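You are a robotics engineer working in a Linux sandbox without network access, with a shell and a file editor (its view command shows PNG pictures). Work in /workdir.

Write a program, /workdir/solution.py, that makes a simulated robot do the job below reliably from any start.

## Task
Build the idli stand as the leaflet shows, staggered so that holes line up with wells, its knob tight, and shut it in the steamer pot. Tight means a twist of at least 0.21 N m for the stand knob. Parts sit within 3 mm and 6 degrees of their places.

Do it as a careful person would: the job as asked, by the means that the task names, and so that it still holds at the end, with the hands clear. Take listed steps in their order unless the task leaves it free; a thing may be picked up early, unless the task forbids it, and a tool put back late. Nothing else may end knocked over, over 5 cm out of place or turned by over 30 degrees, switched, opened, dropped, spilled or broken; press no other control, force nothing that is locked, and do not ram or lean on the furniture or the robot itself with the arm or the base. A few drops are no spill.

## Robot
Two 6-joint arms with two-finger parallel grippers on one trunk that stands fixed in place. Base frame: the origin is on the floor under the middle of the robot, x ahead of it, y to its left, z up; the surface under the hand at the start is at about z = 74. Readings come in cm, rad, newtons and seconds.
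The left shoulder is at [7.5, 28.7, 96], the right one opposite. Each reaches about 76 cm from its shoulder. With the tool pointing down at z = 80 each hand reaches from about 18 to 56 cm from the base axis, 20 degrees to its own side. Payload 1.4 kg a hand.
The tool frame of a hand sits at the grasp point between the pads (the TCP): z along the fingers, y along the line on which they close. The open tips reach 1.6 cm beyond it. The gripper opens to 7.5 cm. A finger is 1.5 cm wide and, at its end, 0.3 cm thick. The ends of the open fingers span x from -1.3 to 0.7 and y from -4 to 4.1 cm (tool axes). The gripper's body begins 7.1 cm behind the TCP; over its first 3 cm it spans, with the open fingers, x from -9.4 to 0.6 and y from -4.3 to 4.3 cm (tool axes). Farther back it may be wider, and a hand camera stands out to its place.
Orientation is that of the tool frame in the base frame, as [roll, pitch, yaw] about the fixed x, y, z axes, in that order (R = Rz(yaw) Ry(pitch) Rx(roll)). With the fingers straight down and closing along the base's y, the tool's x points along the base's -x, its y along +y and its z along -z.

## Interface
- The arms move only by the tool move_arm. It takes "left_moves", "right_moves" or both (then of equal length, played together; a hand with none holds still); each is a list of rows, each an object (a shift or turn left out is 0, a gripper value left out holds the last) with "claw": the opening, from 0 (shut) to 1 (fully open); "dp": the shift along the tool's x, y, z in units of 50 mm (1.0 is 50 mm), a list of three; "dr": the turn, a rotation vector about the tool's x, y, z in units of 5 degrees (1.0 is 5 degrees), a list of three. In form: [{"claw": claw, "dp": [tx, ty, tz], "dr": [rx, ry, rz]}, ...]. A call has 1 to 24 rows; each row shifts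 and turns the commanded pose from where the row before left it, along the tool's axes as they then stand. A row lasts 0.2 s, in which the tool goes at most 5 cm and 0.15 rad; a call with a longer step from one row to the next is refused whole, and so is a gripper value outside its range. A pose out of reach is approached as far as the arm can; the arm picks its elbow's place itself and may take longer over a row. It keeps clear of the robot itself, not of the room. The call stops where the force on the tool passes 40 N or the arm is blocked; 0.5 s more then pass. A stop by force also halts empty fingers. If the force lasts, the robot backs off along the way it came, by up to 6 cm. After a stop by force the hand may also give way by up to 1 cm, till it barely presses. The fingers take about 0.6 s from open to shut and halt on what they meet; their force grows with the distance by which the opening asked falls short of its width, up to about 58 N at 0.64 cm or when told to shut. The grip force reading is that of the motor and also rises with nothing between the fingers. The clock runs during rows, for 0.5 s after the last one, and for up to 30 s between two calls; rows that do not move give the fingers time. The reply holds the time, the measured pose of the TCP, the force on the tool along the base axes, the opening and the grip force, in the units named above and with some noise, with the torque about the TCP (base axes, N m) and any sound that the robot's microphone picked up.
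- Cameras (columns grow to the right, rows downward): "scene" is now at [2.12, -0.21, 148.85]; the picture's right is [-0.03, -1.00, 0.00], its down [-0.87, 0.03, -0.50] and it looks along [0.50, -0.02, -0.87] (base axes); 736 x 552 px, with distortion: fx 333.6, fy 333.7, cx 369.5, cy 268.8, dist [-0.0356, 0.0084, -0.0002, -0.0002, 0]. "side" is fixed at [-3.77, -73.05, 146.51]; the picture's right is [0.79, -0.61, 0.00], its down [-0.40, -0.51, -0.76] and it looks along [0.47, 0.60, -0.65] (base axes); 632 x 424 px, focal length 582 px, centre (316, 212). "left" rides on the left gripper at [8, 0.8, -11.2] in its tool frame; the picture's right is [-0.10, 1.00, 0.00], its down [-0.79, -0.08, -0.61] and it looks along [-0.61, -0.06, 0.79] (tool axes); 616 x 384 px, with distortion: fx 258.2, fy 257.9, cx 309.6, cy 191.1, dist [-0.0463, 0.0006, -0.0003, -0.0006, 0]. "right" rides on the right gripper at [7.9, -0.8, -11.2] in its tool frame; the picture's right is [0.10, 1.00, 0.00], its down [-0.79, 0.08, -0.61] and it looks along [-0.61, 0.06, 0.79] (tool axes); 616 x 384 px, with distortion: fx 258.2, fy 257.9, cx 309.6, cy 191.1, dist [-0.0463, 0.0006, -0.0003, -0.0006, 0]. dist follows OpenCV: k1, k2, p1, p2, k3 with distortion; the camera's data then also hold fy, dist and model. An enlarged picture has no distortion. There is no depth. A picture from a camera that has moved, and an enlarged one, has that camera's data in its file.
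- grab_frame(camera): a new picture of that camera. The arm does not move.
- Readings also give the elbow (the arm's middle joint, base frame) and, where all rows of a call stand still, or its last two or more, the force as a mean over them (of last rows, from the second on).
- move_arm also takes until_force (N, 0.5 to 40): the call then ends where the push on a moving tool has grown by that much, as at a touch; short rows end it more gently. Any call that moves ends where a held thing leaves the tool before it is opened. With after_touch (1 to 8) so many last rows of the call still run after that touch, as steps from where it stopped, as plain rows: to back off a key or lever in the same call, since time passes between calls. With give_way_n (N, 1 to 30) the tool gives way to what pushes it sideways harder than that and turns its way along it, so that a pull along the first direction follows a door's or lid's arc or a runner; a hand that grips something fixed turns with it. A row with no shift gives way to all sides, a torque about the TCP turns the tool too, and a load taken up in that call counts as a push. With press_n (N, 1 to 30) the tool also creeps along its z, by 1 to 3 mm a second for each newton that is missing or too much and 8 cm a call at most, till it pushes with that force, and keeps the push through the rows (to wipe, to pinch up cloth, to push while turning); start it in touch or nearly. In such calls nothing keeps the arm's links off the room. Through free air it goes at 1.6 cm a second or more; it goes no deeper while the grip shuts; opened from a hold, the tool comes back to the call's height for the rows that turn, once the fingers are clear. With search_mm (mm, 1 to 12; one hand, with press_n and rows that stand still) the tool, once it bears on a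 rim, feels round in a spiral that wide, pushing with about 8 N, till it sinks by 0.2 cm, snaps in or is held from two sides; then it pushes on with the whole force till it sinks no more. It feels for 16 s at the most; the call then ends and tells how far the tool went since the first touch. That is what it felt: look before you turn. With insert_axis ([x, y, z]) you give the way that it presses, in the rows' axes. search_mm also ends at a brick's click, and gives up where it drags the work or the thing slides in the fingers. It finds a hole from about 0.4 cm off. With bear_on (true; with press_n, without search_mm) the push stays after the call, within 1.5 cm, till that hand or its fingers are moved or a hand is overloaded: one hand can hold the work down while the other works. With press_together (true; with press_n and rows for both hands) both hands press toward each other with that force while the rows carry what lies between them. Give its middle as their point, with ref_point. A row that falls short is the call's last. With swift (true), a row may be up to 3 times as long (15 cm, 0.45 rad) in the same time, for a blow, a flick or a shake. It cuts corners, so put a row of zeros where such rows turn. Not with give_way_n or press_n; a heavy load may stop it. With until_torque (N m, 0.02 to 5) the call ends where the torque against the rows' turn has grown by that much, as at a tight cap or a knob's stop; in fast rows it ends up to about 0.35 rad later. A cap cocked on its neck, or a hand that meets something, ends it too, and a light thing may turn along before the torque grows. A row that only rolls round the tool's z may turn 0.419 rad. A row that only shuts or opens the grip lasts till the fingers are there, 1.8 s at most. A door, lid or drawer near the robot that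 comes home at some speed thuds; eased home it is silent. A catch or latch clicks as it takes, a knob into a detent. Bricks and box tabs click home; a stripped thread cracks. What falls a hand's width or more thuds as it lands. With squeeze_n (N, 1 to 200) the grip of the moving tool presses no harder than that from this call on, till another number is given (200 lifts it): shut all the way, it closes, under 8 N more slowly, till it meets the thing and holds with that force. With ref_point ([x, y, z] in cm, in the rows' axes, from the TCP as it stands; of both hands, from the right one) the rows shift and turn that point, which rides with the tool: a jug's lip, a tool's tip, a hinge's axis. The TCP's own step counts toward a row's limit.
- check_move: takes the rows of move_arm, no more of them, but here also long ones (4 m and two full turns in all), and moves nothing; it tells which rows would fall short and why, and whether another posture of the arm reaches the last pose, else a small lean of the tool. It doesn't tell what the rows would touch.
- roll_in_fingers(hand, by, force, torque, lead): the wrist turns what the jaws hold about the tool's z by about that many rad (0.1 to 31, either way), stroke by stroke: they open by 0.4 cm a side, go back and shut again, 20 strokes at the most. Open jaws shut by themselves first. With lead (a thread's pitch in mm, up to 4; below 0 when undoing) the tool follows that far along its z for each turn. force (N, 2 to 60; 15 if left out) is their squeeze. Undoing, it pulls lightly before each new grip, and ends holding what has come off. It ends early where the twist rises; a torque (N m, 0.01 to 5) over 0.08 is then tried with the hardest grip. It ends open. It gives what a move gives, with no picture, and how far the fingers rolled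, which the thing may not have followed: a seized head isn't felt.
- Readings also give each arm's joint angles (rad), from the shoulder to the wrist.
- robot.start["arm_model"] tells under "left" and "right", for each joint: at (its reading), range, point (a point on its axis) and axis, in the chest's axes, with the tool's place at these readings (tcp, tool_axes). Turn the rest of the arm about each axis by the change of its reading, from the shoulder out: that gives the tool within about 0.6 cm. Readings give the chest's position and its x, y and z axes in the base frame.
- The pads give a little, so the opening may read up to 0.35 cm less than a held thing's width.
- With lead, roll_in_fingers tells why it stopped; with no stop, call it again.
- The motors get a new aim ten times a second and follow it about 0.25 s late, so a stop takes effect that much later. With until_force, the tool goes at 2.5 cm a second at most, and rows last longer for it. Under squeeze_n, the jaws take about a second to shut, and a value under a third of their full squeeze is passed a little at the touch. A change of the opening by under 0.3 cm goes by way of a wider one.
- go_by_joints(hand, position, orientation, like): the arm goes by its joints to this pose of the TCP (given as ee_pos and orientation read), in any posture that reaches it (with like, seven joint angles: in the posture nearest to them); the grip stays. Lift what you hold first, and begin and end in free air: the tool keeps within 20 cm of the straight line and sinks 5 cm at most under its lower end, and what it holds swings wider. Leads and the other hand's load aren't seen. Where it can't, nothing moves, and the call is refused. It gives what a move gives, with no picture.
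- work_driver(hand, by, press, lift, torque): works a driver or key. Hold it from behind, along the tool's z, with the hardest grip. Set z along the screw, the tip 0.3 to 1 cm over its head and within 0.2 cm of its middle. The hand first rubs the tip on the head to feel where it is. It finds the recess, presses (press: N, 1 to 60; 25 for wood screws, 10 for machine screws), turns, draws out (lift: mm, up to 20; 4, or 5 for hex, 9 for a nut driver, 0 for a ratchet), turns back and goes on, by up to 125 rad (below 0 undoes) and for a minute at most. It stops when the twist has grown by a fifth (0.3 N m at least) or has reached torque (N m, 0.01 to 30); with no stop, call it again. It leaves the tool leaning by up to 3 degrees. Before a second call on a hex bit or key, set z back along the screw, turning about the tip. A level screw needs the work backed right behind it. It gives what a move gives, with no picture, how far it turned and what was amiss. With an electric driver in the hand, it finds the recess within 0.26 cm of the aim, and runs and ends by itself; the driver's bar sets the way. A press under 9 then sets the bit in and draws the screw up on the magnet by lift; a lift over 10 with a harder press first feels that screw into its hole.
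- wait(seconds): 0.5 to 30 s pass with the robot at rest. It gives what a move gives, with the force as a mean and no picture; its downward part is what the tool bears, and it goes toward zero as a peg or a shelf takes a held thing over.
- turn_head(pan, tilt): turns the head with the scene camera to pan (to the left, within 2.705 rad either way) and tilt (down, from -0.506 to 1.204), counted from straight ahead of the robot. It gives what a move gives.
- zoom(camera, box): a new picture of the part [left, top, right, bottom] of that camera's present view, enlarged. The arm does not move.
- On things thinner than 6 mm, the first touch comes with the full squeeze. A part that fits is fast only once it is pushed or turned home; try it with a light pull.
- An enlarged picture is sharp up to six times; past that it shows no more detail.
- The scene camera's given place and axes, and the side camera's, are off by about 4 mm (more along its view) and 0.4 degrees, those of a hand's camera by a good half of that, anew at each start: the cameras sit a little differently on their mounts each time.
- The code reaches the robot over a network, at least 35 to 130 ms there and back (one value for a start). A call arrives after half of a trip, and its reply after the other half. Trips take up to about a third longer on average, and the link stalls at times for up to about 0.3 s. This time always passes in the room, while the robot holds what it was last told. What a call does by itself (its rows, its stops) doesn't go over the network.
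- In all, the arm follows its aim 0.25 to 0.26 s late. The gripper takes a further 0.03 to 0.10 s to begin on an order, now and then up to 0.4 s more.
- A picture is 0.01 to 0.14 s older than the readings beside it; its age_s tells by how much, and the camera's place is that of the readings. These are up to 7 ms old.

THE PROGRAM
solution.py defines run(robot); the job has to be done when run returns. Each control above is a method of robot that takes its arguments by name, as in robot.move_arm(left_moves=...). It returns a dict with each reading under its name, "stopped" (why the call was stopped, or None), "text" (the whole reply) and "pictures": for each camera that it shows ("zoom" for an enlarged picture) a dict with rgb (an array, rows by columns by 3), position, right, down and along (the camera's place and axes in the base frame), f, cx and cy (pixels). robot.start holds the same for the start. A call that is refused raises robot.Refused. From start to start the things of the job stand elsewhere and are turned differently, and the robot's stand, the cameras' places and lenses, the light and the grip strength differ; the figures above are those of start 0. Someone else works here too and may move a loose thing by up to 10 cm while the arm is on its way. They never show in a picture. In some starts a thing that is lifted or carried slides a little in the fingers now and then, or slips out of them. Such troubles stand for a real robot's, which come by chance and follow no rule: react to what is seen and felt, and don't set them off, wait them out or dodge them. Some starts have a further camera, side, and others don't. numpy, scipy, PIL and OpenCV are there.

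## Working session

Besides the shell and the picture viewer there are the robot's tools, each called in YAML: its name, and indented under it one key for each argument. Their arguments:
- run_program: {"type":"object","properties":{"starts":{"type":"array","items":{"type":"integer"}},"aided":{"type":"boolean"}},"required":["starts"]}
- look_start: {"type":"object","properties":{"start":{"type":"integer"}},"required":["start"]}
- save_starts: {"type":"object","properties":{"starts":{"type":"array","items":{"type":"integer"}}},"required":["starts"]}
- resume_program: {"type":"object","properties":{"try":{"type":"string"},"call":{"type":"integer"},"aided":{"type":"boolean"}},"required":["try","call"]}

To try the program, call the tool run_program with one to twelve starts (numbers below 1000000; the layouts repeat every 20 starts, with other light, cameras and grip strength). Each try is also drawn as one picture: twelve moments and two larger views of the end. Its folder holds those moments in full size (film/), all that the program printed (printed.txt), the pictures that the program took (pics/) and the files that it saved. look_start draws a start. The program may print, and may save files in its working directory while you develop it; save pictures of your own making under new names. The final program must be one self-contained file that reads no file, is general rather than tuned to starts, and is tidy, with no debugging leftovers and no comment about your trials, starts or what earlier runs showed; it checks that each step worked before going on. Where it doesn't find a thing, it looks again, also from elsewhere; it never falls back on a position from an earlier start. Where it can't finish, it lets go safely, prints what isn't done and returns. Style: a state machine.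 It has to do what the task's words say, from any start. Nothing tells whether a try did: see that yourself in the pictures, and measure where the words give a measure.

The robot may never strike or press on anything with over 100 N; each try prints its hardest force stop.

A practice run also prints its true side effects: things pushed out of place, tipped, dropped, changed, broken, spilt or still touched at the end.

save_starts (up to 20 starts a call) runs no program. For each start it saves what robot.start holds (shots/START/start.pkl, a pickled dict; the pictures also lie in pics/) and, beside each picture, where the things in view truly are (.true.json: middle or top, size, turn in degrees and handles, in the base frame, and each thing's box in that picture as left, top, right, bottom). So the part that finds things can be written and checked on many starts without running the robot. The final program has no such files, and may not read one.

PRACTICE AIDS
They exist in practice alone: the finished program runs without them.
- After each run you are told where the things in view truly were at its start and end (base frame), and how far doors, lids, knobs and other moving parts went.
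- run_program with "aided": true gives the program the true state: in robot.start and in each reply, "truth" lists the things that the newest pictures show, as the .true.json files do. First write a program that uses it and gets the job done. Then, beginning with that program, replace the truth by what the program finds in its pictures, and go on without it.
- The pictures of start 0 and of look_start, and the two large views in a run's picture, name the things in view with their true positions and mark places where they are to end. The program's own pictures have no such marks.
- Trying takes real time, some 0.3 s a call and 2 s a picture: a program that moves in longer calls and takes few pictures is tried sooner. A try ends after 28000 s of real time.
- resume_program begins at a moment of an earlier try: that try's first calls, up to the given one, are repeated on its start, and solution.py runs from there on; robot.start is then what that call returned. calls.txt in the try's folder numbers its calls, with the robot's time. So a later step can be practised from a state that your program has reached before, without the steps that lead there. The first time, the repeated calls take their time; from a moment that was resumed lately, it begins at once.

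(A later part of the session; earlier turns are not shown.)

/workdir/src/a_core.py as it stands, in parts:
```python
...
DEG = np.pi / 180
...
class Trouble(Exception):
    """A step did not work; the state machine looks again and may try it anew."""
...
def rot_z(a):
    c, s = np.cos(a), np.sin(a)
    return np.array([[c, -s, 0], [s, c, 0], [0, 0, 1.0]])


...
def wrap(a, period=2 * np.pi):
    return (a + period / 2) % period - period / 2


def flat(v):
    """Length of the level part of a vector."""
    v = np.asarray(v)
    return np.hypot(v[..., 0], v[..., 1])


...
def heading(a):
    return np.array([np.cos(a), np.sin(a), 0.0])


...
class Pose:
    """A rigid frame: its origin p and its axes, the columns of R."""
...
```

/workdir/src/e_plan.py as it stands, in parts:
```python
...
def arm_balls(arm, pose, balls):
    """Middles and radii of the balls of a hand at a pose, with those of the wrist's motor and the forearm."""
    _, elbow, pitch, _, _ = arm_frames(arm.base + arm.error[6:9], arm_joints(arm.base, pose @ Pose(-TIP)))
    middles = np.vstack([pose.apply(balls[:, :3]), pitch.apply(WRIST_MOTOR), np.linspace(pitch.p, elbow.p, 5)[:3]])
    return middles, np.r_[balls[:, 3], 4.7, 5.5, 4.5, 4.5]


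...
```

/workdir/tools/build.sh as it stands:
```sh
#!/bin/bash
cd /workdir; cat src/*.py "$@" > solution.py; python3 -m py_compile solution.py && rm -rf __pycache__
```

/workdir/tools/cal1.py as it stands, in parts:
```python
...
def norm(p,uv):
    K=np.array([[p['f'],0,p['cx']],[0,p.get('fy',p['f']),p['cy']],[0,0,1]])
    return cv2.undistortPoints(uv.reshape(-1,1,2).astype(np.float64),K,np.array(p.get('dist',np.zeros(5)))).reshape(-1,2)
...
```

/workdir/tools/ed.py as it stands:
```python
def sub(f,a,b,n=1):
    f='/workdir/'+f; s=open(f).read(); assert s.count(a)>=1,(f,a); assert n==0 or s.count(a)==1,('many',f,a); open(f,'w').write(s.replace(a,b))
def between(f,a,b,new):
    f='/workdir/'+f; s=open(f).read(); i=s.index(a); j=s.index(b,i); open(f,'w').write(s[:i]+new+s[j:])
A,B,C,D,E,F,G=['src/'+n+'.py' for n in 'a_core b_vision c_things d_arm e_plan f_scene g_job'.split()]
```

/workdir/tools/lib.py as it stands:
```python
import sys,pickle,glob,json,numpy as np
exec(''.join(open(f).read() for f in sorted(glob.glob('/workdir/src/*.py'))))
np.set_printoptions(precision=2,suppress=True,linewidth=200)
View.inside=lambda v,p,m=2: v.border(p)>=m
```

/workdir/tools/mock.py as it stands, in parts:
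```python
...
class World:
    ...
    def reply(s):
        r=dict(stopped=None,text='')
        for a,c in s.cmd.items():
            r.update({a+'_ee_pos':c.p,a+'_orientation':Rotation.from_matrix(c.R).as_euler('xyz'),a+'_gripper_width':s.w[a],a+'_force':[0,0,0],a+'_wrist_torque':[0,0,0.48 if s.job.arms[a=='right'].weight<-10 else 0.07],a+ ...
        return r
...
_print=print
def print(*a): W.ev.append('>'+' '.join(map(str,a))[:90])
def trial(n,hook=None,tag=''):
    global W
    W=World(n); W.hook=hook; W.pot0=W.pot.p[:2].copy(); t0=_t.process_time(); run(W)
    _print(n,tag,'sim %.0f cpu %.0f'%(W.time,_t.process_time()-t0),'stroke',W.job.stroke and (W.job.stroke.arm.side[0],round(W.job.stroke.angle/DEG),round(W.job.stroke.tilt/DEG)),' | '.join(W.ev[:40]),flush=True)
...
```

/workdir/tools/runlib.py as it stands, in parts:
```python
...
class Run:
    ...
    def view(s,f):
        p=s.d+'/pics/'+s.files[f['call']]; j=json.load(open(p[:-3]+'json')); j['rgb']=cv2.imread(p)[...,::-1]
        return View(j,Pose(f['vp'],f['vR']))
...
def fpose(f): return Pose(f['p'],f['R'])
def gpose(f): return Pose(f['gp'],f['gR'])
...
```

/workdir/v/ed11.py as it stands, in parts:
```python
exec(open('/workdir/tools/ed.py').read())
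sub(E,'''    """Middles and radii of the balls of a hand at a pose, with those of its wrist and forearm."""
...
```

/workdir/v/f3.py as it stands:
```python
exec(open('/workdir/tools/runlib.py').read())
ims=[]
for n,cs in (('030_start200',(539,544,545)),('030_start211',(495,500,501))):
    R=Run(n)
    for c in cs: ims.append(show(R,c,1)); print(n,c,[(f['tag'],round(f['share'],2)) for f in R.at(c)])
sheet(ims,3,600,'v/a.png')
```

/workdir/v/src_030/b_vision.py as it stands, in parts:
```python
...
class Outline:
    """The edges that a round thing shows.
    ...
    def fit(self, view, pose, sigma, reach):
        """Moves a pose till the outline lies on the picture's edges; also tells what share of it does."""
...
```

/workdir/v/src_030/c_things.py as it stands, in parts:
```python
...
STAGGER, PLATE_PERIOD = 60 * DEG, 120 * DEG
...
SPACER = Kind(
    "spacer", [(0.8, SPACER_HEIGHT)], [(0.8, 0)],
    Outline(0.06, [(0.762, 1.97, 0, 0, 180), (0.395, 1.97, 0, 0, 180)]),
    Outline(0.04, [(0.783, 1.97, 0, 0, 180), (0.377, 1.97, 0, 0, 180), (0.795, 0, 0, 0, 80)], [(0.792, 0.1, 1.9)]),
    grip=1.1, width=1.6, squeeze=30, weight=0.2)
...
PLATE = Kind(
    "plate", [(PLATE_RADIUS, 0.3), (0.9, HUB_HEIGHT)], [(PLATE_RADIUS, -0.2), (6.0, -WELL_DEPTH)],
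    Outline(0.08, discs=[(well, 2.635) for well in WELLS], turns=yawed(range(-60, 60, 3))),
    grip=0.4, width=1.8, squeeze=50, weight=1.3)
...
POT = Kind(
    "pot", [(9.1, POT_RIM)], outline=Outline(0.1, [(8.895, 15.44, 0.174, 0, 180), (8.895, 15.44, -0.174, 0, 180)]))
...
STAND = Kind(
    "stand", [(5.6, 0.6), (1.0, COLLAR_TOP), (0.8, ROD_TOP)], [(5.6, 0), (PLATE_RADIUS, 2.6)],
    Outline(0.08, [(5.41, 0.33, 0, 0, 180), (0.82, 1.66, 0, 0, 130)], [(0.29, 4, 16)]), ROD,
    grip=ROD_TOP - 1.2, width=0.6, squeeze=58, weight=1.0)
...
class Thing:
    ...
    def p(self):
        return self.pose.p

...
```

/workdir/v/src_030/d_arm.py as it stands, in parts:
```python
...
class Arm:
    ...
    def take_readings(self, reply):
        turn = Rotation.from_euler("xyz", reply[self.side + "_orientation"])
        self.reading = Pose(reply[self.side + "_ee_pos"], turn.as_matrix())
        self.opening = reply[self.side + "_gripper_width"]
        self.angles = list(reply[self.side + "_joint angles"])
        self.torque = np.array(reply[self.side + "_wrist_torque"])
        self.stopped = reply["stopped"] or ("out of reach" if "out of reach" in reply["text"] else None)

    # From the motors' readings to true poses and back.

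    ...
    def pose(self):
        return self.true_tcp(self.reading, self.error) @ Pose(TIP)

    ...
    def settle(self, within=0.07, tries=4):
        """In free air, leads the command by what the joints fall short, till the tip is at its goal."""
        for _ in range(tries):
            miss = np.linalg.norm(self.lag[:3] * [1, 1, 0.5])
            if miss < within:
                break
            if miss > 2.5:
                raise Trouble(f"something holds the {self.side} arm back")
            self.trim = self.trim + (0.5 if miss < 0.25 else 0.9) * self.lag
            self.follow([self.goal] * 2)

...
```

View /workdir/v/a.png

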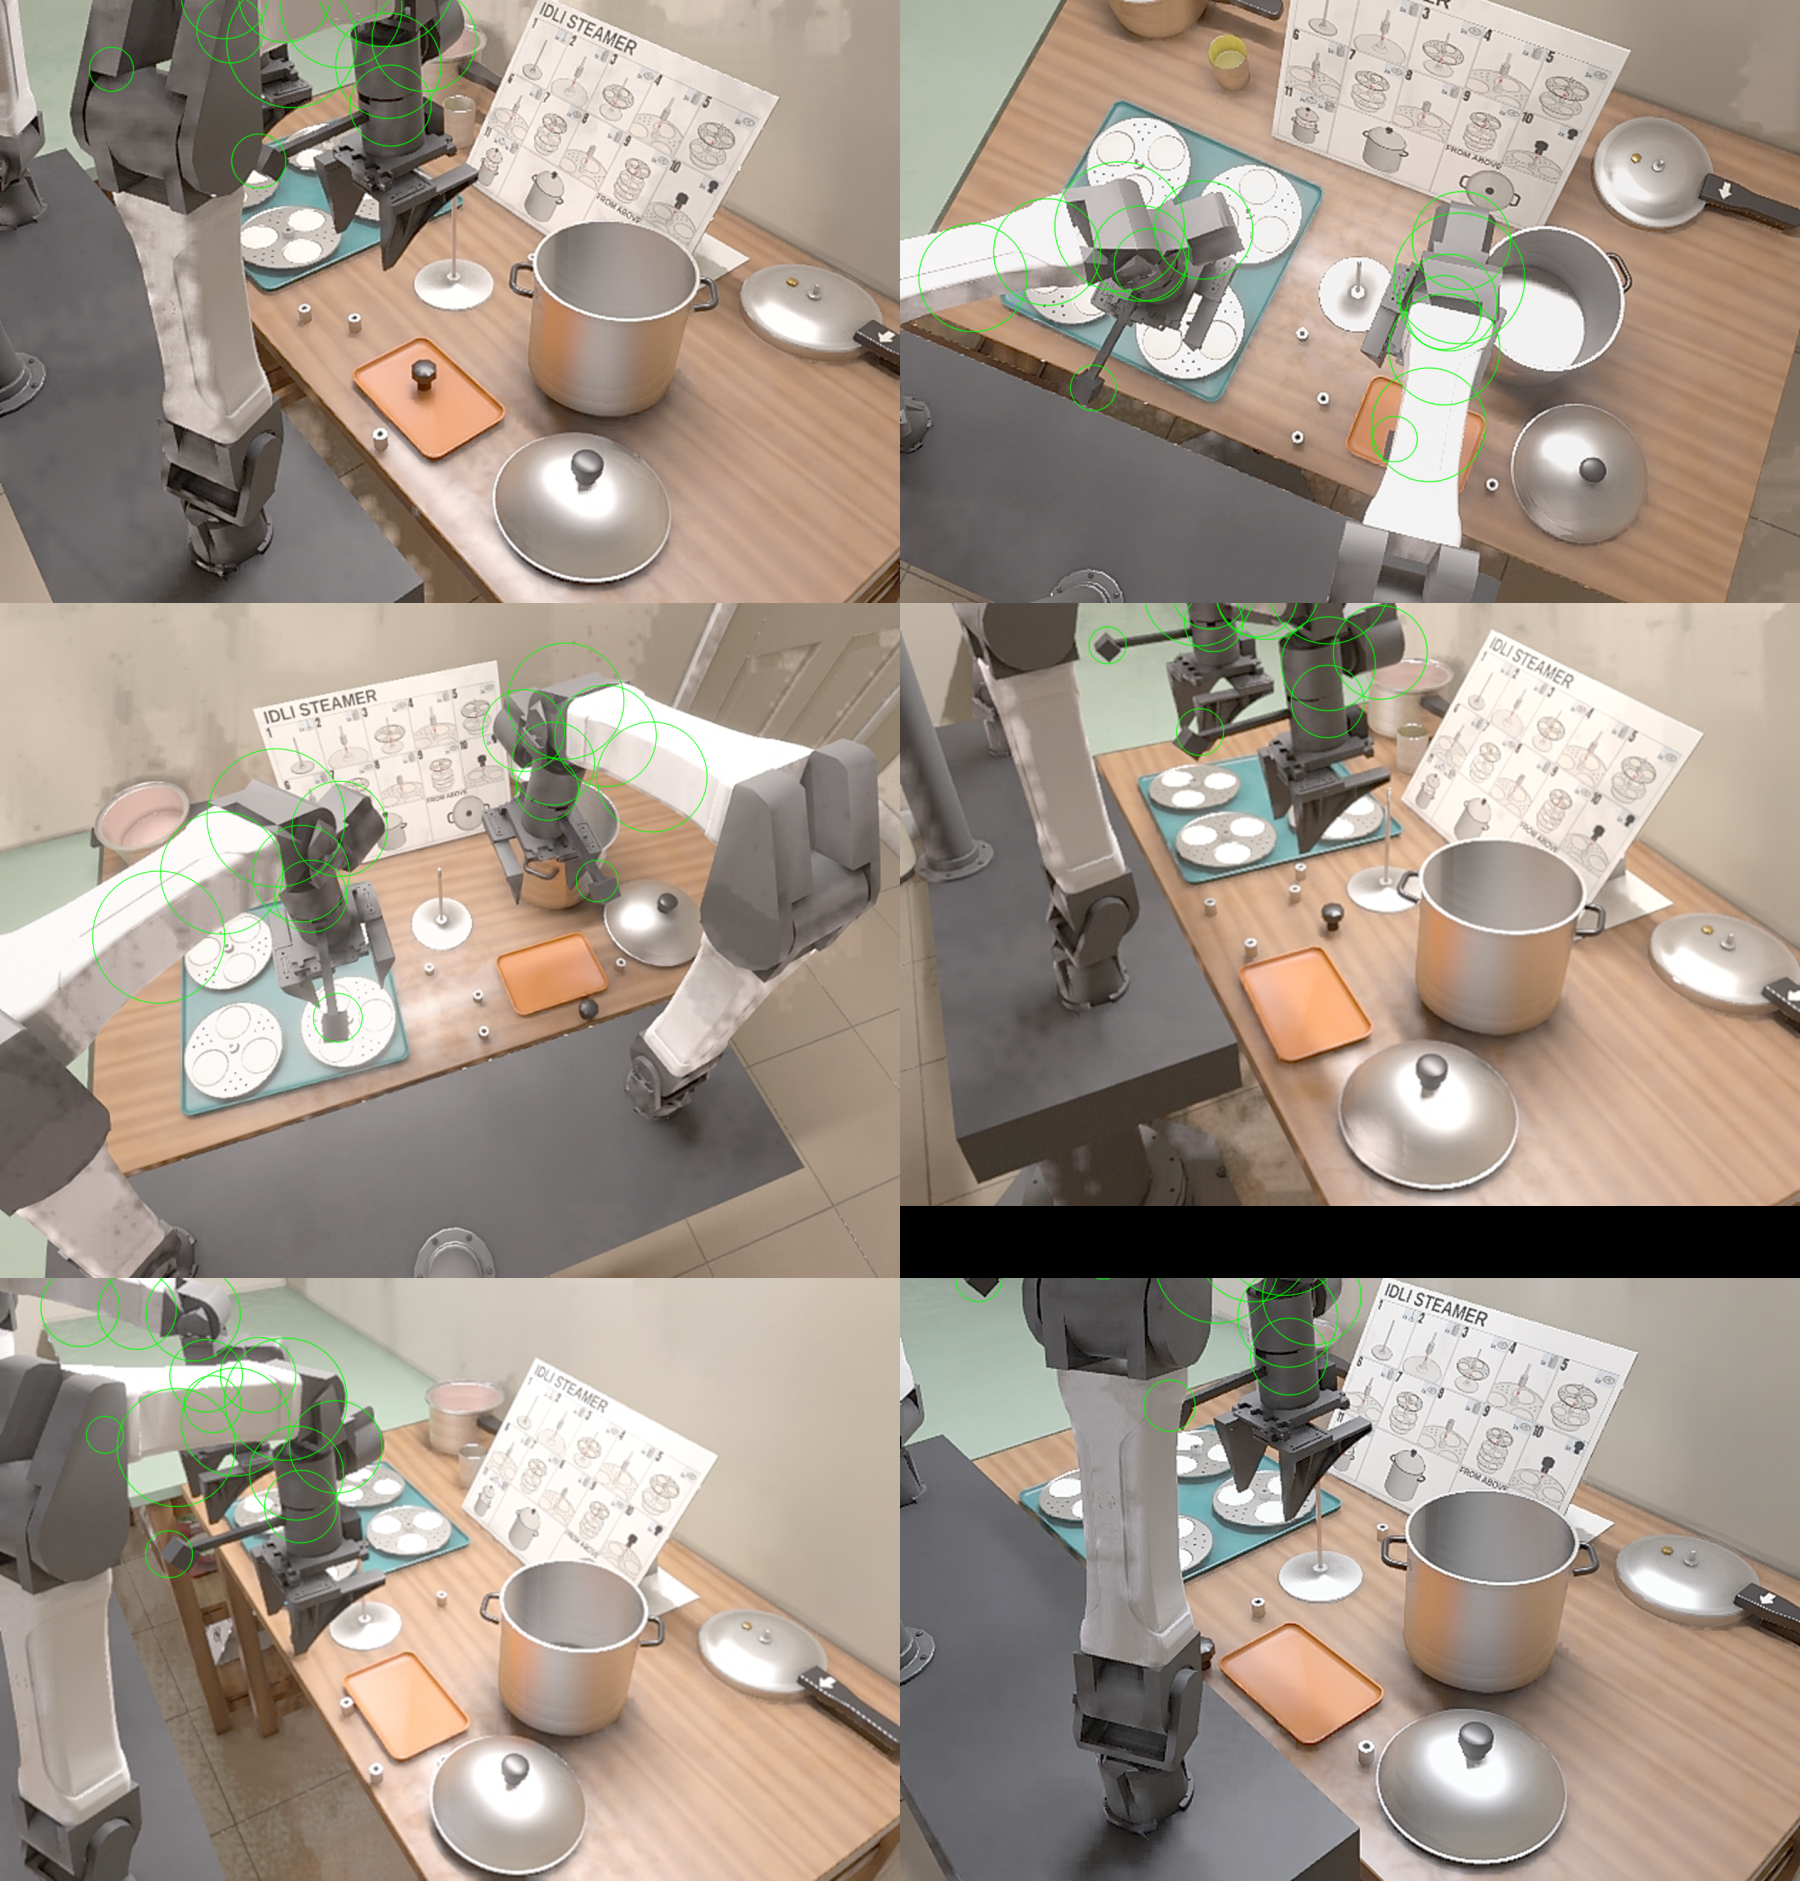

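```bash
cd /workdir; sed -i 's/(539,544,545)/(537,544,545)/; s/(495,500,501)/(500,501)/; s#v/a.png#v/c.png#' v/f3.py; rm -f v/c.png; python3 v/f3.py
```

```text
030_start200 537 [('PLATE.outline', np.float64(0.55))]
030_start200 544 [('PLATE.outline', np.float64(0.28))]
030_start200 545 [('PLATE.outline', np.float64(0.36))]
030_start211 500 [('PLATE.outline', np.float64(0.22))]
030_start211 501 [('PLATE.outline', np.float64(0.23))]
```

View /workdir/v/c.png

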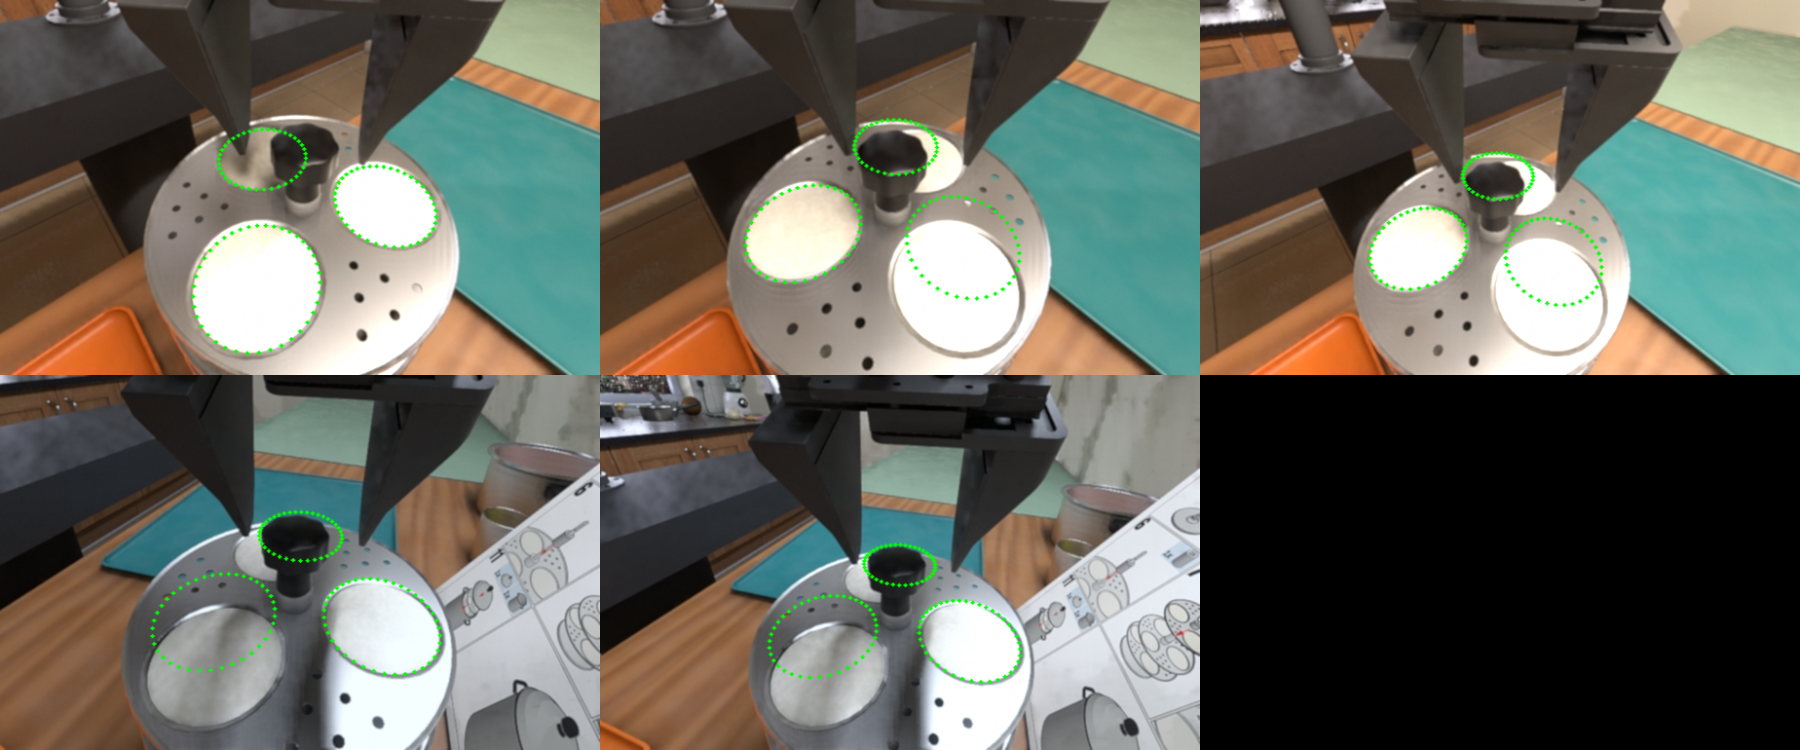

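```bash
cd /workdir; cat > v/f4.py <<'E'
exec(open('/workdir/tools/runlib.py').read())
import glob,copy
O=PLATE.outline; base=Outline.search
def coarse(k):
    def s(self,view,pose,reach):
        c=copy.copy(self); c.grain=self.grain*k; c.seen_from=self.seen_from
        return base(c,view,pose,reach)
    return s
rows=[]
for d in sys.argv[2:]:
    R=Run(d)
    for f in R.fits:
        hand=f['vp'][2]<135
        if f['tag']!='PLATE.outline' or (sys.argv[1]=='hand')!=hand: continue
        if not hand and (f['call']%3): continue
        v=R.view(f); out=[]
        for k in (1.6,2.2):
            Outline.search=coarse(k); p,s=O.fit(v,gpose(f),f['sigma'],f['reach'])
            out+=[s,np.linalg.norm(p.p-f['p']),abs(wrap(p.yaw-fpose(f).yaw,PLATE_PERIOD))/DEG]
        rows.append([f['share']]+out)
        if max(abs(out[0]-f['share']),abs(out[3]-f['share']))>0.12: print(d,f['call'],np.round(rows[-1],2),flush=True)
r=np.array(rows); ok=r[:,0]>0.45
print(len(r),'below .4:',(r[:,[0,1,4]]<0.4).sum(0),'mean share',r[ok][:,[0,1,4]].mean(0),'shift 95%',np.percentile(r[ok][:,[2,5]],95,axis=0),'max',r[ok][:,[2,5]].max(0))
E
(python3 v/f4.py hand $(cd runs; ls -d 030* 029_start18*) > v/o1.txt 2>&1 &) ; python3 v/f4.py head 030_start200 030_start211 030_start203 029_start198 029_start192 > v/o2.txt 2>&1; sleep 20; cat v/o1.txt; echo; cat v/o2.txt
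```

```text
029_start181 199 [0.67 0.44 0.22 0.06 0.44 0.22 0.06]
029_start187 460 [ 0.67  0.67  0.    0.    0.31  0.8  10.34]
029_start187 467 [ 0.69  0.24  0.95  9.75  0.21  1.37 13.33]
029_start187 508 [ 0.77  0.77  0.    0.01  0.37  0.96 12.71]
030_start200 544 [ 0.28  0.28  0.26  0.32  0.67  1.   16.1 ]
030_start204 425 [0.76 0.76 0.   0.   0.58 0.59 0.87]
030_start210 373 [ 0.33  0.2   1.47 27.79  0.19  1.32 27.39]
030_start211 500 [ 0.22  0.72  1.05 14.74  0.71  1.05 14.77]
030_start211 501 [ 0.23  0.66  1.02 14.86  0.67  1.02 14.88]

029_start192 531 [0.5  0.71 0.15 0.55 0.71 0.15 0.55]
242 below .4: [120 120 120] mean share [0.85 0.86 0.86] shift 95% [0.02 0.02] max [0.15 0.15]
```

```bash
cd /workdir; cat > v/ed12.py <<'E'
exec(open('/workdir/tools/ed.py').read())
sub(D,'''        self.stopped = reply["stopped"] or ("out of reach" if "out of reach" in reply["text"] else None)
''','''        self.stopped = reply["stopped"] or ("out of reach" if "out of reach" in reply["text"] else None)
        self.leant = "leant on" in reply["text"]
''')
sub(D,'''            if miss < within:
                break
            if miss > 2.5:
                raise Trouble(f"something holds the {self.side} arm back")
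''','''            if miss > 2.5 or self.leant:
                raise Trouble(f"something holds the {self.side} arm back")
            if miss < within:
                break
''')
sub(E,'4.7, 5.5, 4.5, 4.5]','5.0, 5.5, 4.5, 4.5]')
E
python3 v/ed12.py; tools/build.sh; (python3 tools/mock.py 0 1 2 3 4 5 6 7 8 9 > v/m1.txt 2>&1 &); python3 tools/mock.py 10 11 12 13 14 15 16 17 18 19 > v/m2.txt 2>&1; sleep 8; cat v/m1.txt v/m2.txt | sed 's/ drop-\?0.[01]//g; s/>The stand is built.*/OK/' | cut -c1-330
```

```text
0  sim 726 cpu 14 stroke ('r', 180, 6) rspace t47 drop2.8 | lplate t47 drop1.5 | rspace t47 | lplate t40 | rspace t40 | lplate t33 | lspace t33 | lplate t33 | rknob t33 drop0.7 | rstand t33 ASIDE[37. -1.] | rstand t40 | rlid t33 | OK
1  sim 738 cpu 21 stroke ('r', 180, 6) rspace t47 drop2.8 | rplate t47 drop1.5 | rspace t47 | rplate t47 | rspace t25 | lplate t40 | rspace t16 | rplate t40 | rknob t-32 ASIDE[ 28. -16.] | rknob t25 drop0.7 | rstand t40 | rlid t25 | OK
2  sim 697 cpu 14 stroke ('r', 180, 16) rspace t47 drop2.8 | rplate t47 drop1.5 | rspace t47 | rplate t40 | rspace t33 | rplate t33 | rspace t25 | lplate t47 | rknob t40 drop0.7 | rstand t40 | rlid t25 | OK
3  sim 757 cpu 13 stroke ('l', 180, 16) lspace t47 drop2.8 | lplate t47 drop1.5 | lspace t47 | lplate t40 | rspace t33 | lplate t33 | rlid t6 ASIDE[ 50. -39.] | rspace t40 | lplate t33 | lknob t47 drop0.7 | lstand t25 ASIDE[41.  3.] | rstand t53 | rlid t55 | OK
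4  sim 735 cpu 16 stroke ('r', 160, 16) rlid t16 ASIDE[ 45. -51.] | rspace t47 drop2.8 | rplate t47 drop1.5 | rspace t47 | lplate t47 | rspace t25 | lplate t25 | rspace t47 | lplate t25 | lknob t40 drop0.7 | rstand t40 | rlid t25 | OK
5  sim 729 cpu 15 stroke ('l', 180, 6) lspace t47 drop2.8 | lplate t47 drop1.5 | lspace t47 | lplate t40 | lspace t40 | lplate t40 | lspace t40 | lplate t40 | rknob t47 drop0.7 | lstand t40 ASIDE[36.  0.] | rstand t40 | rlid t33 | OK
6  sim 723 cpu 13 stroke ('r', 180, 16) rspace t47 drop2.8 | rplate t47 drop1.5 | rspace t47 | rplate t40 | rspace t33 | rplate t40 | rspace t33 | lplate t47 | rknob t40 drop0.7 | rstand t25 ASIDE[ 46. -14.] | rstand t40 | rlid t40 | OK
7  sim 739 cpu 14 stroke ('r', 180, 6) rspace t47 drop2.8 | rplate t47 drop1.5 | rspace t47 | lplate t40 | rspace t40 | lplate t40 | rspace t47 | lplate t40 | rknob t47 drop0.7 | rstand t55 ASIDE[37. -1.] | rstand t40 | rlid t33 | OK
8  sim 711 cpu 16 stroke ('r', 180, 6) rspace t47 drop2.8 | lplate t47 drop1.5 | lspace t51 | lplate t40 | lspace t40 | rplate t16 | rspace t33 | lplate t33 | lknob t47 drop0.7 | rstand t33 | rlid t25 | OK
9  sim 729 cpu 15 stroke ('r', 180, 16) rspace t47 drop2.8 | rplate t47 drop1.5 | lspace t47 | lplate t40 | lspace t33 | lplate t33 | lspace t40 | lplate t25 | lknob t40 drop0.7 | lstand t25 ASIDE[42. -4.] | rstand t40 | rlid t25 | OK
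10  sim 762 cpu 16 stroke ('r', 180, 6) lspace t47 drop2.8 | lplate t47 drop1.5 | lspace t47 | lplate t40 | lspace t40 | lplate t33 | rspace t25 | lplate t33 | rlid t6 ASIDE[ 42. -44.] | rknob t33 drop0.7 | rstand t25 ASIDE[37. -1.] | rstand t46 | rlid t33 | OK
11  sim 707 cpu 14 stroke ('r', 160, 16) rspace t47 drop2.8 | rplate t47 drop1.5 | rspace t47 | rplate t40 | rspace t40 | lplate t40 | rspace t33 | rplate t47 | rknob t33 drop0.7 | rstand t40 | rlid t25 | OK
12  sim 728 cpu 15 stroke ('l', 180, 6) rlid t6 ASIDE[ 38. -35.] | lspace t47 drop2.8 | lplate t47 drop1.5 | lspace t47 | lplate t40 | rspace t25 | lplate t16 | lspace t25 | lplate t25 | rknob t47 drop0.7 | rstand t46 | rlid t40 | OK
13  sim 774 cpu 17 stroke ('r', 160, 25) rlid t6 ASIDE[ 49. -55.] | STOOD | rspace t-30 drop1.1 ASIDE[ 33. -39.] | rspace t47 drop2.8 | rplate t47 drop1.5 | rspace t47 | lplate t40 | rspace t33 | lplate t40 | rspace t47 | lplate t40 | rknob t25 drop0.7 | rstand t40 | rlid t33 | OK
14  sim 725 cpu 14 stroke ('l', 180, 6) lspace t47 drop2.8 | lplate t47 drop1.5 | lspace t47 | lplate t40 | lspace t40 | lplate t25 | lspace t40 | lplate t33 | lknob t33 drop0.7 | lstand t25 ASIDE[34.  2.] | rstand t46 | rlid t33 | OK
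15  sim 715 cpu 19 stroke ('r', 180, 6) rspace t47 drop2.8 | lplate t47 drop1.5 | rspace t33 drop1.6 | lplate t40 | lspace t47 | rplate t25 | rspace t47 | lplate t33 | lknob t47 drop0.7 | rstand t40 | rlid t25 | OK
16  sim 770 cpu 15 stroke ('l', 180, 6) lspace t47 drop2.8 | lplate t47 drop1.5 | lspace t47 | lplate t40 | lspace t40 | lplate t40 | rlid t-4 ASIDE[ 42. -39.] | rspace t40 | lplate t40 | lknob t47 drop0.7 | lstand t40 ASIDE[32.  4.] | rstand t46 | rlid t33 | OK
17  sim 698 cpu 12 stroke ('r', 160, 16) rspace t47 drop2.8 | rplate t47 drop1.5 | rspace t47 | lplate t40 | rspace t25 | lplate t40 | rspace t16 | lplate t40 | rknob t25 drop0.7 | rstand t40 | rlid t40 | OK
18  sim 704 cpu 12 stroke ('r', 160, 16) rspace t47 drop2.8 | rplate t47 drop1.5 | rspace t33 drop1.6 | lplate t47 | rspace t40 | rplate t40 | rspace t25 | rplate t47 | rknob t16 drop0.7 | rstand t40 | rlid t40 | OK
19  sim 737 cpu 15 stroke ('r', 160, 16) rlid t6 ASIDE[ 45. -56.] | rspace t47 drop2.8 | rplate t47 drop1.5 | rspace t47 | lplate t40 | rspace t40 | lplate t40 | rspace t25 | rplate t47 | rknob t33 drop0.7 | rstand t40 | rlid t25 | OK
```

```bash
cd /workdir; cat tools/mock.py; head -30 v/p4.py; for f in q4 q5 q6; do echo "# $f"; head -12 v/$f.py | cut -c1-200; done
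```

```text
"""logic test without pictures: perfect arm, perfect vision"""
exec(open('/workdir/tools/lib.py').read())
import time as _t, types
NAMES={'idli stand':STAND,'spacer sleeve':SPACER,'idli plate':PLATE,'stand knob':KNOB,'steamer lid':LID,'steamer pot':POT}
LY=43*DEG
class Refused(Exception): pass
class World:
    def __init__(s,n):
        s.start=pickle.load(open(f'/workdir/shots/{n}/start.pkl','rb')); s.Refused=Refused
        T={}
        for f in glob.glob(f'/workdir/shots/{n}/pics/*.true.json'):
            for t in json.load(open(f))['things']: T[(t['name'],*t['centre'])]=t
        s.T=list(T.values())
        s.loose=[Thing(NAMES[t['name']],Pose([*t['centre'][:2],t['foot_top_z'][1]-HUB_HEIGHT if t['name']=='idli plate' else min(t['foot_top_z'][0],74.4)],rot_z((t['yaw']+30*(t['name']=='idli plate'))*DEG))) for t in s.T if t['name'] in NAMES]
        g=lambda k:[t for t in s.loose if t.kind is k]
        s.stand,s.pot,s.lid=g(STAND)[0],g(POT)[0],g(LID)[0]; s.lid.pose.p[2]=74
        s.missing=4-len(g(SPACER))
        for i in range(s.missing): s.loose.append(Thing(LYING_SPACER,Pose(s.lid.p+[3,2,.76],rot_z(LY))) if n==13 else Thing(SPACER,Pose(s.lid.p+[3,2,0])))
        s.on=[]; s.held={}; s.time=0; s.screwed=0; s.ev=[]; s.hook=None
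        s.cmd={a:Pose(s.start[a+'_ee_pos'],Rotation.from_euler('xyz',s.start[a+'_orientation']).as_matrix()) for a in('left','right')}
        s.w={'left':7.5,'right':7.5}; s.gripknob=False; s.press=False
    def reply(s):
        r=dict(stopped=None,text='')
        for a,c in s.cmd.items():
            r.update({a+'_ee_pos':c.p,a+'_orientation':Rotation.from_matrix(c.R).as_euler('xyz'),a+'_gripper_width':s.w[a],a+'_force':[0,0,0],a+'_wrist_torque':[0,0,0.48 if s.job.arms[a=='right'].weight<-10 else 0.07],a+'_joint angles':[0]*7})
        return r
    def turn_head(s,**k): pass
    def check_move(s,**k): return dict(text='ok')
    def move_arm(s,left_moves=None,right_moves=None,**k):
        a='left' if left_moves else 'right'; rows=left_moves or right_moves; arm=s.job.arms[a=='right']; s.time+=0.6+0.2*len(rows); assert len(rows)<=24
        for r in rows:
            dp=np.array(r.get('dp',[0,0,0.]))*5; dr=np.array(r.get('dr',[0,0,0.]))*5*DEG; assert np.linalg.norm(dp)<=5 and np.linalg.norm(dr)<=.15
            old=s.cmd[a]; s.cmd[a]=old@Pose(dp,from_rotvec(dr)); q=arm_joints(arm.base,s.cmd[a]); m=min((q-JOINT_LOW).min(),(JOINT_HIGH-q).min())
            if m<-0.01: s.ev.append('JOINT LIMIT %s %s'%(a,np.round(q,2)))
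            tip=arm.true_tcp(s.cmd[a],arm.error)@Pose(TIP)
            if s.gripknob:
                d=-wrap(bearing(s.cmd[a].R[:,1])-bearing(old.R[:,1])); s.screwed+=d
                if s.screwed>12*np.pi:
                    for t in s.on: t.pose.R=rot_z(-d)@t.pose.R
            if 'claw' in r:
                s.time+=0.6
                if r['claw']==0 and a not in s.held:
                    c=[t for t in s.loose+s.on if t.kind is not POT and np.linalg.norm(t.pose.apply(t.kind.grip*UP)-tip.p)<1.3]
                    t=c[0] if c else None; s.w[a]=t.kind.width-0.15 if t else 0
                    if t and t.kind is KNOB and t in s.on:
                        if s.job.tight or s.job.state_name=='pick': t=s.stand
                        else: s.gripknob=True; t=None
                    if t: s.held[a]=[(x,tip.inverse()@x.pose) for x in [t]+(s.on if t is s.stand else [])]
                elif r['claw']>0:
                    s.w[a]=r['claw']*7.5; s.gripknob=False
                    if a in s.held:
                        t=s.held.pop(a)[0][0]; z=t.p[2]
                        if t is s.stand:
                            f=74+0.4*(flat(t.p-s.pot.p)<1)
                            for x in [t]+s.on: x.pose.p[2]+=f-z
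                        elif flat(t.p-s.stand.p)<0.4 and t is not s.lid:
                            if t not in s.on:
                                t.pose.p[2]=75.6+sum(x.kind.body[-1][1] for x in s.on); s.loose.remove(t); s.on.append(t)
                        elif t.kind is LYING_SPACER:
                            if abs(t.pose.R[2,0])>.8: t.kind=SPACER; t.pose=Pose([*t.p[:2],74]); s.ev.append('STOOD')
                        elif t.kind is not PLATE: t.pose.p[2]=74+14.7*(flat(t.p-s.pot.p)<1)
                        else: t.pose.p[2]=75.4
                        t.pose.R=rot_z(t.pose.yaw)
                        s.ev.append('%s%s t%.0f drop%.1f%s'%(a[0],t.kind.name[:5],stance(arm,tip)[4]/DEG,z-t.p[2],'' if t in s.on or flat(t.p-s.pot.p)<1 else ' ASIDE%s'%np.round(t.p[:2])))
                        if s.hook: s.hook(s)
            if a in s.held:
                tp=arm.pose if False else tip
                for x,h in s.held[a]: x.pose=tp@h
        return s.reply()
Arm.most_press=lambda self,pose:24
Arm.aim_for=lambda self,pose,*a: arm_frames(self.base,self.joints_for(pose.nudged(self.trim)))[-1]
def scene_init(self,head,back=None):
    w=W; w.time+=4; self.back=back or 75; self.eye=np.array([2,0,149.]); self.overviews=[None]
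    held=[x for h in w.held.values() for x,_ in h]; cp=lambda t:Thing(t.kind,Pose(t.p,t.pose.R)); L=[t for t in w.loose if t not in held]
    self.pot=cp(w.pot); self.lid=cp(w.lid) if w.lid in L else None; self.stand=cp(w.stand) if w.stand in L else None
    on=w.on if self.stand else []
    pl=[t for t in on if t.kind is PLATE]; self.tiers=len(pl); self.top_plate=cp(pl[-1]) if pl else None
    self.top_spacer=bool(on) and on[-1].kind is SPACER; self.top_knob=cp(on[-1]) if on and on[-1].kind is KNOB else None
    self.plates=[cp(t) for t in L if t.kind is PLATE]; self.spacers=[]; self.knob=None
    self.handles=[Thing(POT_HANDLE,Pose(self.pot.p+9.8*heading(w.pot.pose.yaw+t+sd))) for t in(0,np.pi) for sd in(-.2,.2)]
    rm=self.room()
    for t in L:
        if t.kind.small and not rm.hides(t.p+t.kind.body[0][1]*UP,self.eye) and not(self.lid and flat(t.p-self.lid.p)<9.3):
            if t.kind is not KNOB: self.spacers.append(cp(t))
            else: self.knob=cp(t)
    W.seen=self
Scene.__init__=scene_init; Scene.levelling=lambda s:Pose(np.zeros(3)); Scene.gather=lambda s,*a:None; Scene.find_fallen=lambda s:None
class FC:
    CORNER,CELL=Chart.CORNER,Chart.CELL
    def __init__(s,v): pass
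    def bare_table(s,seeds):
        P=s.CORNER+(2*np.moveaxis(np.indices((450,700)),0,-1)+.5)*.1; o=W.pot0-[54.7,-27]
        m=(P[...,0]>23.5+o[0])&(P[...,1]>-62+o[1])&(P[...,1]<48+o[1])
        for t in W.T:
            if 'tray' in t['name']:
                l=(P-t['centre'][:2])@rot_z(t['yaw']*DEG)[:2,:2]; m&=(abs(l)>np.array(t['size'][:2])/2+.5).any(-1)
        for t in W.seen.things:
            for x,y,r,top in t.cylinders():
                for z in np.linspace(74,top,4): k=75/(149-z); m&=flat(P-([2,0]+(np.array([x,y])-[2,0])*k))>r*k+.4
        return m
Chart=FC
Head.look=lambda s,*a:None; Head.correct=lambda s,b:None
def cal(self):
    arm=self.uncalibrated.pop(0)
    for pose,_ in calibration_views(arm,self.scene): self.travel(arm,pose); W.time+=1
    self.park(arm); return self.calibrate if self.uncalibrated else self.look
Job.calibrate=cal
def sight(self,arm,thing):
    W.time+=.8
    if thing.kind is BUILT_STAND: return thing.pose
    t=min([t for t in W.loose+W.on if t.kind is thing.kind],key=lambda t:np.linalg.norm(t.p-thing.p)); return Pose(t.p,t.pose.R)
Job.sight=sight; Job.track=lambda s,a,v:True; Job.confirm=lambda s,*a:None; Job.find_rod=lambda s,a:W.stand.p+ROD_TOP*UP
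def named(n):
    f=getattr(Job,n)
    def g(self): self.state_name=n; return f(self)
    g.__name__=n; setattr(Job,n,g)
for _n in('pick','reach_knob'): named(_n)
_init=Job.__init__
def init(s,r): _init(s,r); r.job=s
Job.__init__=init
_print=print
def print(*a): W.ev.append('>'+' '.join(map(str,a))[:90])
def trial(n,hook=None,tag=''):
    global W
    W=World(n); W.hook=hook; W.pot0=W.pot.p[:2].copy(); t0=_t.process_time(); run(W)
    _print(n,tag,'sim %.0f cpu %.0f'%(W.time,_t.process_time()-t0),'stroke',W.job.stroke and (W.job.stroke.arm.side[0],round(W.job.stroke.angle/DEG),round(W.job.stroke.tilt/DEG)),' | '.join(W.ev[:40]),flush=True)
if __name__=='__main__':
    for n in sys.argv[1:]: trial(int(n))
import re,glob,numpy as np
np.set_printoptions(precision=2,suppress=True,linewidth=200)
for f in sorted(glob.glob('runs/02[6-9]*/log.txt')):
    L=open(f).read().split('\n'); cur=None; rows=[]; 
    for l in L:
        if l.startswith('== '):
            st=l.split()[1]
            if st=='reach_knob': rows.append([]); 
            cur=st
        m=re.match(r'    sight plate \[(.*?)\] off \[(.*?)\]',l)
        if m and cur in('reach_knob','screw','tighten'): rows[-1].append(np.array(m.group(2).split(),float))
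        m=re.match(r'    turn (-\d\d+) ',l)
        if m and cur=='screw': ang=m.group(1)
    for r in rows:
        if len(r)>2:
            r=np.array(r); d=np.hypot(r[2:,0],r[2:,1])
            print(f.split('/')[1],ang,'first',r[0],'second',r[1],'n',len(d),'off',' '.join('%.1f'%x for x in d))
# q4
import re,glob,numpy as np
np.set_printoptions(precision=2,suppress=True,linewidth=200)
vec=lambda l,k=0:np.array(re.findall(r'\[(.*?)\]',l)[k].split(),float)
rows=[]
for f in sorted(glob.glob('runs/02[0-9]*/log.txt')):
    L=open(f).read().split('\n')
    for i,l in enumerate(L):
        if l.startswith('== cover'):
            j=next(k for k in range(i+1,len(L)) if L[k].startswith(('==','END')))
            B=L[i:j]
            p=max(k for k in range(i) if L[k].startswith('== pick'))
            try:
# q5
import re,glob,numpy as np
np.set_printoptions(precision=2,suppress=True,linewidth=200)
vec=lambda l,k=0:np.array(re.findall(r'\[(.*?)\]',l)[k].split(),float)
for f in sorted(glob.glob('runs/02[4-9]*/log.txt')):
    L=open(f).read().split('\n')
    for i,l in enumerate(L):
        if l.startswith('== cover'):
            j=next(k for k in range(i+1,len(L)) if L[k].startswith(('==','END')))
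            B=L[i:j]
            ks=[k for k,x in enumerate(B) if 'bear -1.5' in x]
            if not ks: continue
            k=ks[0]; ok=any('finish' in x for x in L[j:j+8])
# q6
import sys
exec(open('/workdir/tools/runlib.py').read())
import re
np.set_printoptions(precision=2,suppress=True,linewidth=200)
for n in sys.argv[1:]:
    R=Run(n); L=open(R.d+'/log.txt').read()
    p=[int(x) for x in re.findall(r'== put_in_pot call (\d+)',L)]; 
    pots=[f for f in R.fits if f['tag']=='POT.outline' and f['share']>.45]
    c=max(c for c in R.dev['states'] if c>p[-1] and c<int(re.findall(r'== cover call (\d+)',L)[0]))
    c=min(c for c in R.dev['states'] if c>p[-1])
    j=replay(R,c); sc=j.scene
    if not sc.stand: print(n,'no stand'); continue
```

```bash
cd /workdir; cat > v/g1.py <<'E'
__name__='x'
exec(open('/workdir/tools/mock.py').read())
np.set_printoptions(precision=0,suppress=True,linewidth=220)
for n in range(20):
    w=World(n); o=w.pot.p[:2]
    tr=[t for t in w.T if 'tray' in t['name']]
    _print(n,'pot',o,'stand',w.stand.p[:2]-o,'lid',w.lid.p[:2]-o,'small',*[t.p[:2]-o for t in w.loose if t.kind.small],'|',*[(t['name'][0],np.array(t['centre'][:2])-o) for t in tr if t['name'][0]=='t'])
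_print([(t['name'],t['size']) for t in tr])
E
python3 v/g1.py | sed 's/array//g; s/\. / /g; s/\.\]/]/g'
```

```text
0 pot [ 55 -27] stand [-5 23] lid [-16 -14] small [-20  24] [-28   6] [ 6 19] [-24  29] [-19  10] | ('t', ([-9., 54]))
1 pot [ 50 -37] stand [-5 23] lid [-16 -14] small [-27  23] [-13  28] [-20  22] [-23  -3] [-29   6] | ('t', ([-8., 52]))
2 pot [ 50 -37] stand [-2 23] lid [-16 -14] small [-26  28] [-24  18] [-14  26] [-11  31] [-12  18] | ('t', ([-9., 52]))
3 pot [ 65 -22] stand [-17  26] lid [-17 -12] small [-27  11] [-29  -0] [-5 24] [-21  -3] [-28  26] | ('t', ([-9., 53]))
4 pot [ 50 -27] stand [-6 22] lid [-16 -14] small [ 6 23] [-16  21] [-22  -4] [-26  18] [-14 -12] | ('t', ([-10.,  50]))
5 pot [ 55 -27] stand [ 2 29] lid [-16 -14] small [-29  27] [-24  24] [-18  27] [-9 22] [-4 19] | ('t', ([-10.,  55]))
6 pot [ 55 -37] stand [-3 24] lid [-16 -14] small [-22   4] [-19  13] [-18  31] [ 7 18] [-22  24] | ('t', ([-10.,  52]))
7 pot [ 55 -27] stand [-2 23] lid [-16 -14] small [-19  -3] [-20  12] [-23  28] [-26  20] [-16  27] | ('t', ([-10.,  53]))
8 pot [ 45 -32] stand [-6 25] lid [-17 -14] small [-25  24] [-22  18] [ 5 22] [-20   1] [-17  30] | ('t', ([-10.,  53]))
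9 pot [ 50 -27] stand [-4 23] lid [-16 -14] small [-20  26] [ 7 22] [-26  25] [-14  27] [-19  10] | ('t', ([-9., 50]))
10 pot [ 55 -27] stand [-5 25] lid [-16 -14] small [-27   2] [-22  30] [-23  21] [-19  26] [-23  -5] | ('t', ([-9., 53]))
11 pot [ 45 -37] stand [ 2 27] lid [-17 -14] small [-19  27] [-9 27] [-12  26] [-20  32] [-9 18] | ('t', ([-10.,  55]))
12 pot [ 55 -17] stand [-19  26] lid [-17 -12] small [-21  -4] [-29  23] [-28  11] [-0 19] [-28  19] | ('t', ([-8., 53]))
13 pot [ 55 -32] stand [-7 23] lid [-18 -13] small [ 6 21] [-21  27] [-16  22] [-28  14] [-15 -11] | ('t', ([-9., 55]))
14 pot [ 55 -22] stand [-4 27] lid [-16 -14] small [-11  18] [-16  30] [-16  18] [-26  22] [-26   7] | ('t', ([-10.,  54]))
15 pot [ 45 -37] stand [-5 25] lid [-17 -14] small [-25  28] [ 4 18] [ 8 22] [-16  21] [-22  21] | ('t', ([-11.,  52]))
16 pot [ 55 -22] stand [ 1 22] lid [-17 -12] small [-25  -8] [-14  20] [-13  25] [-24   3] [-23  24] | ('t', ([-10.,  53]))
17 pot [ 55 -37] stand [-8 26] lid [-16 -14] small [-27  11] [-21  32] [-18  28] [-23  25] [-28  18] | ('t', ([-8., 55]))
18 pot [ 55 -37] stand [-6 23] lid [-16 -14] small [-19  28] [ 8 26] [ 3 32] [-26  21] [-23   7] | ('t', ([-8., 53]))
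19 pot [ 50 -32] stand [-3 24] lid [-16 -14] small [-15  21] [-15  28] [-21  12] [-22  20] [-14 -12] | ('t', ([-10.,  53]))
[('orange tray', [17.0, 11.5, 1.1]), ('teal tray', [35.0, 35.0, 1.1])]
```

```bash
cd /workdir; cat > v/fuzz.py <<'E'
__name__='x'
exec(open('/workdir/tools/mock.py').read())
np.set_printoptions(precision=0,suppress=True,linewidth=220)
_wi=World.__init__
def on_tray(s,p,name,m):
    for t in s.T:
        if t['name']==name:
            l=(p[:2]-t['centre'][:2])@rot_z(t['yaw']*DEG)[:2,:2]
            return (abs(l)<np.array(t['size'][:2])/2+m).all()
    return False
def wi(s,seed):
    _wi(s,seed%20); rng=s.rng=np.random.default_rng(seed); o=np.r_[s.pot.p[:2],0]
    while True:
        p=o+[rng.uniform(-20,3),rng.uniform(21,30),74]
        if not on_tray(s,p,'teal tray',6) and not on_tray(s,p,'orange tray',5.6) and p[0]>27: break
    s.stand.pose.p=p; done=[]
    for t in [t for t in s.loose if t.kind.small]:
        if t.kind.feet: t.kind=SPACER
        while True:
            p=o+[rng.uniform(-29,8),rng.uniform(-10,32),74]
            dl=flat(p-s.lid.p)
            if p[0]>19.3 and flat(p-s.stand.p)>8.5 and flat(p-s.pot.p)>14 and (dl>10.5 or (dl<4.5 and t.kind is SPACER)) and all(flat(p-q)>4 for q in done) and not on_tray(s,p,'teal tray',1.5): break
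        t.pose=Pose(p); done.append(p)
    s.desc='pot %s stand %s small %s'%(o[:2],s.stand.p[:2],' '.join(t.kind.name[0]+str(t.p[:2]) for t in s.loose if t.kind.small))
World.__init__=wi
def hook(s):
    if s.rng.random()<0.1 and flat(s.stand.p-s.pot.p)>3:
        t=s.rng.choice([t for t in s.loose if t.kind is not PLATE and (t.kind is not STAND or len(s.on)<2)])
        for _ in range(50):
            p=t.p+s.rng.uniform(4,10)*heading(s.rng.uniform(0,6.3))
            if 22+t.kind.radius<p[0]<W.pot0[0]+9 and p[1]>W.pot0[1]-25 and all(flat(p-x.p)>x.kind.radius+t.kind.radius+1.5+2*(POT in (x.kind,t.kind)) for x in s.loose if x is not t) and not on_tray(s,p,'teal tray',t.kind.radius) and (t.kind.small or not on_tray(s,p,'orange tray',t.kind.radius)):
                d=p-t.p
                for x in [t]+(s.on if t is s.stand else []): x.pose.p=x.p+d
                s.ev.append('MOVED %s %s'%(t.kind.name,p[:2])); break
if len(sys.argv)>1:
  for seed in eval(sys.argv[1]):
    try: trial(seed,hook); _print('     ',W.desc,flush=True)
    except Exception as e:
        import traceback; _print(seed,'CRASH',traceback.format_exc()[-500:],flush=True)
E
sed -i "s/open(f'\/workdir\/shots\/{n}\/start.pkl'/open(f'\/workdir\/shots\/{n}\/start.pkl'/" tools/mock.py
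(python3 v/fuzz.py 'range(1000,1020)' > v/m1.txt 2>&1 &); python3 v/fuzz.py 'range(1020,1040)' > v/m2.txt 2>&1; sleep 15; cat v/m1.txt v/m2.txt | grep -c 'The stand is built'; cat v/m1.txt v/m2.txt | grep -A1 -E 'Not done|CRASH|Looking|LIMIT' | sed 's/ drop-\?0.[01]//g; s/>The stand is built.*/OK/; s/\. / /g; s/\.\]/]/g' | cut -c1-700
```

```text
37
1003  sim 476 cpu 18 stroke None rspace t47 drop2.8 | lplate t47 drop1.5 | lspace t40 drop0.7 | lplate t40 | rspace t40 | lplate t33 | rlid t6 ASIDE[ 48 -37] | >Looking again: the next part can't be found or reached | >Looking again: the next part can't be found or reached | >Looking again: the next part can't be found or reached | >Not done: stacking the spacers and plates, tightening the knob, setting the stand in the p
      pot [ 65 -22] stand [49  1] small s[64 -2] s[72 -2] s[62  4] s[ 56 -10] k[39  3]
--
1023  sim 508 cpu 22 stroke None rspace t47 drop2.8 | lplate t47 drop1.5 | rspace t47 | lplate t47 | MOVED lid [ 46 -40] | rspace t40 | lplate t33 | rstand t40 ASIDE[ 64 -45] | MOVED pot [ 71 -23] | rlid t6 ASIDE[ 46 -36] | >Looking again: the next part can't be found or reached | >Looking again: the next part can't be found or reached | >Looking again: the next part can't be found or reached | >Not done: stacking the spacers and plates, tightening the knob, setting the stand in the p
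      pot [ 65 -22] stand [52  7] small s[69 -1] s[ 39 -21] s[62  1] s[ 47 -19] k[37 -0]
```

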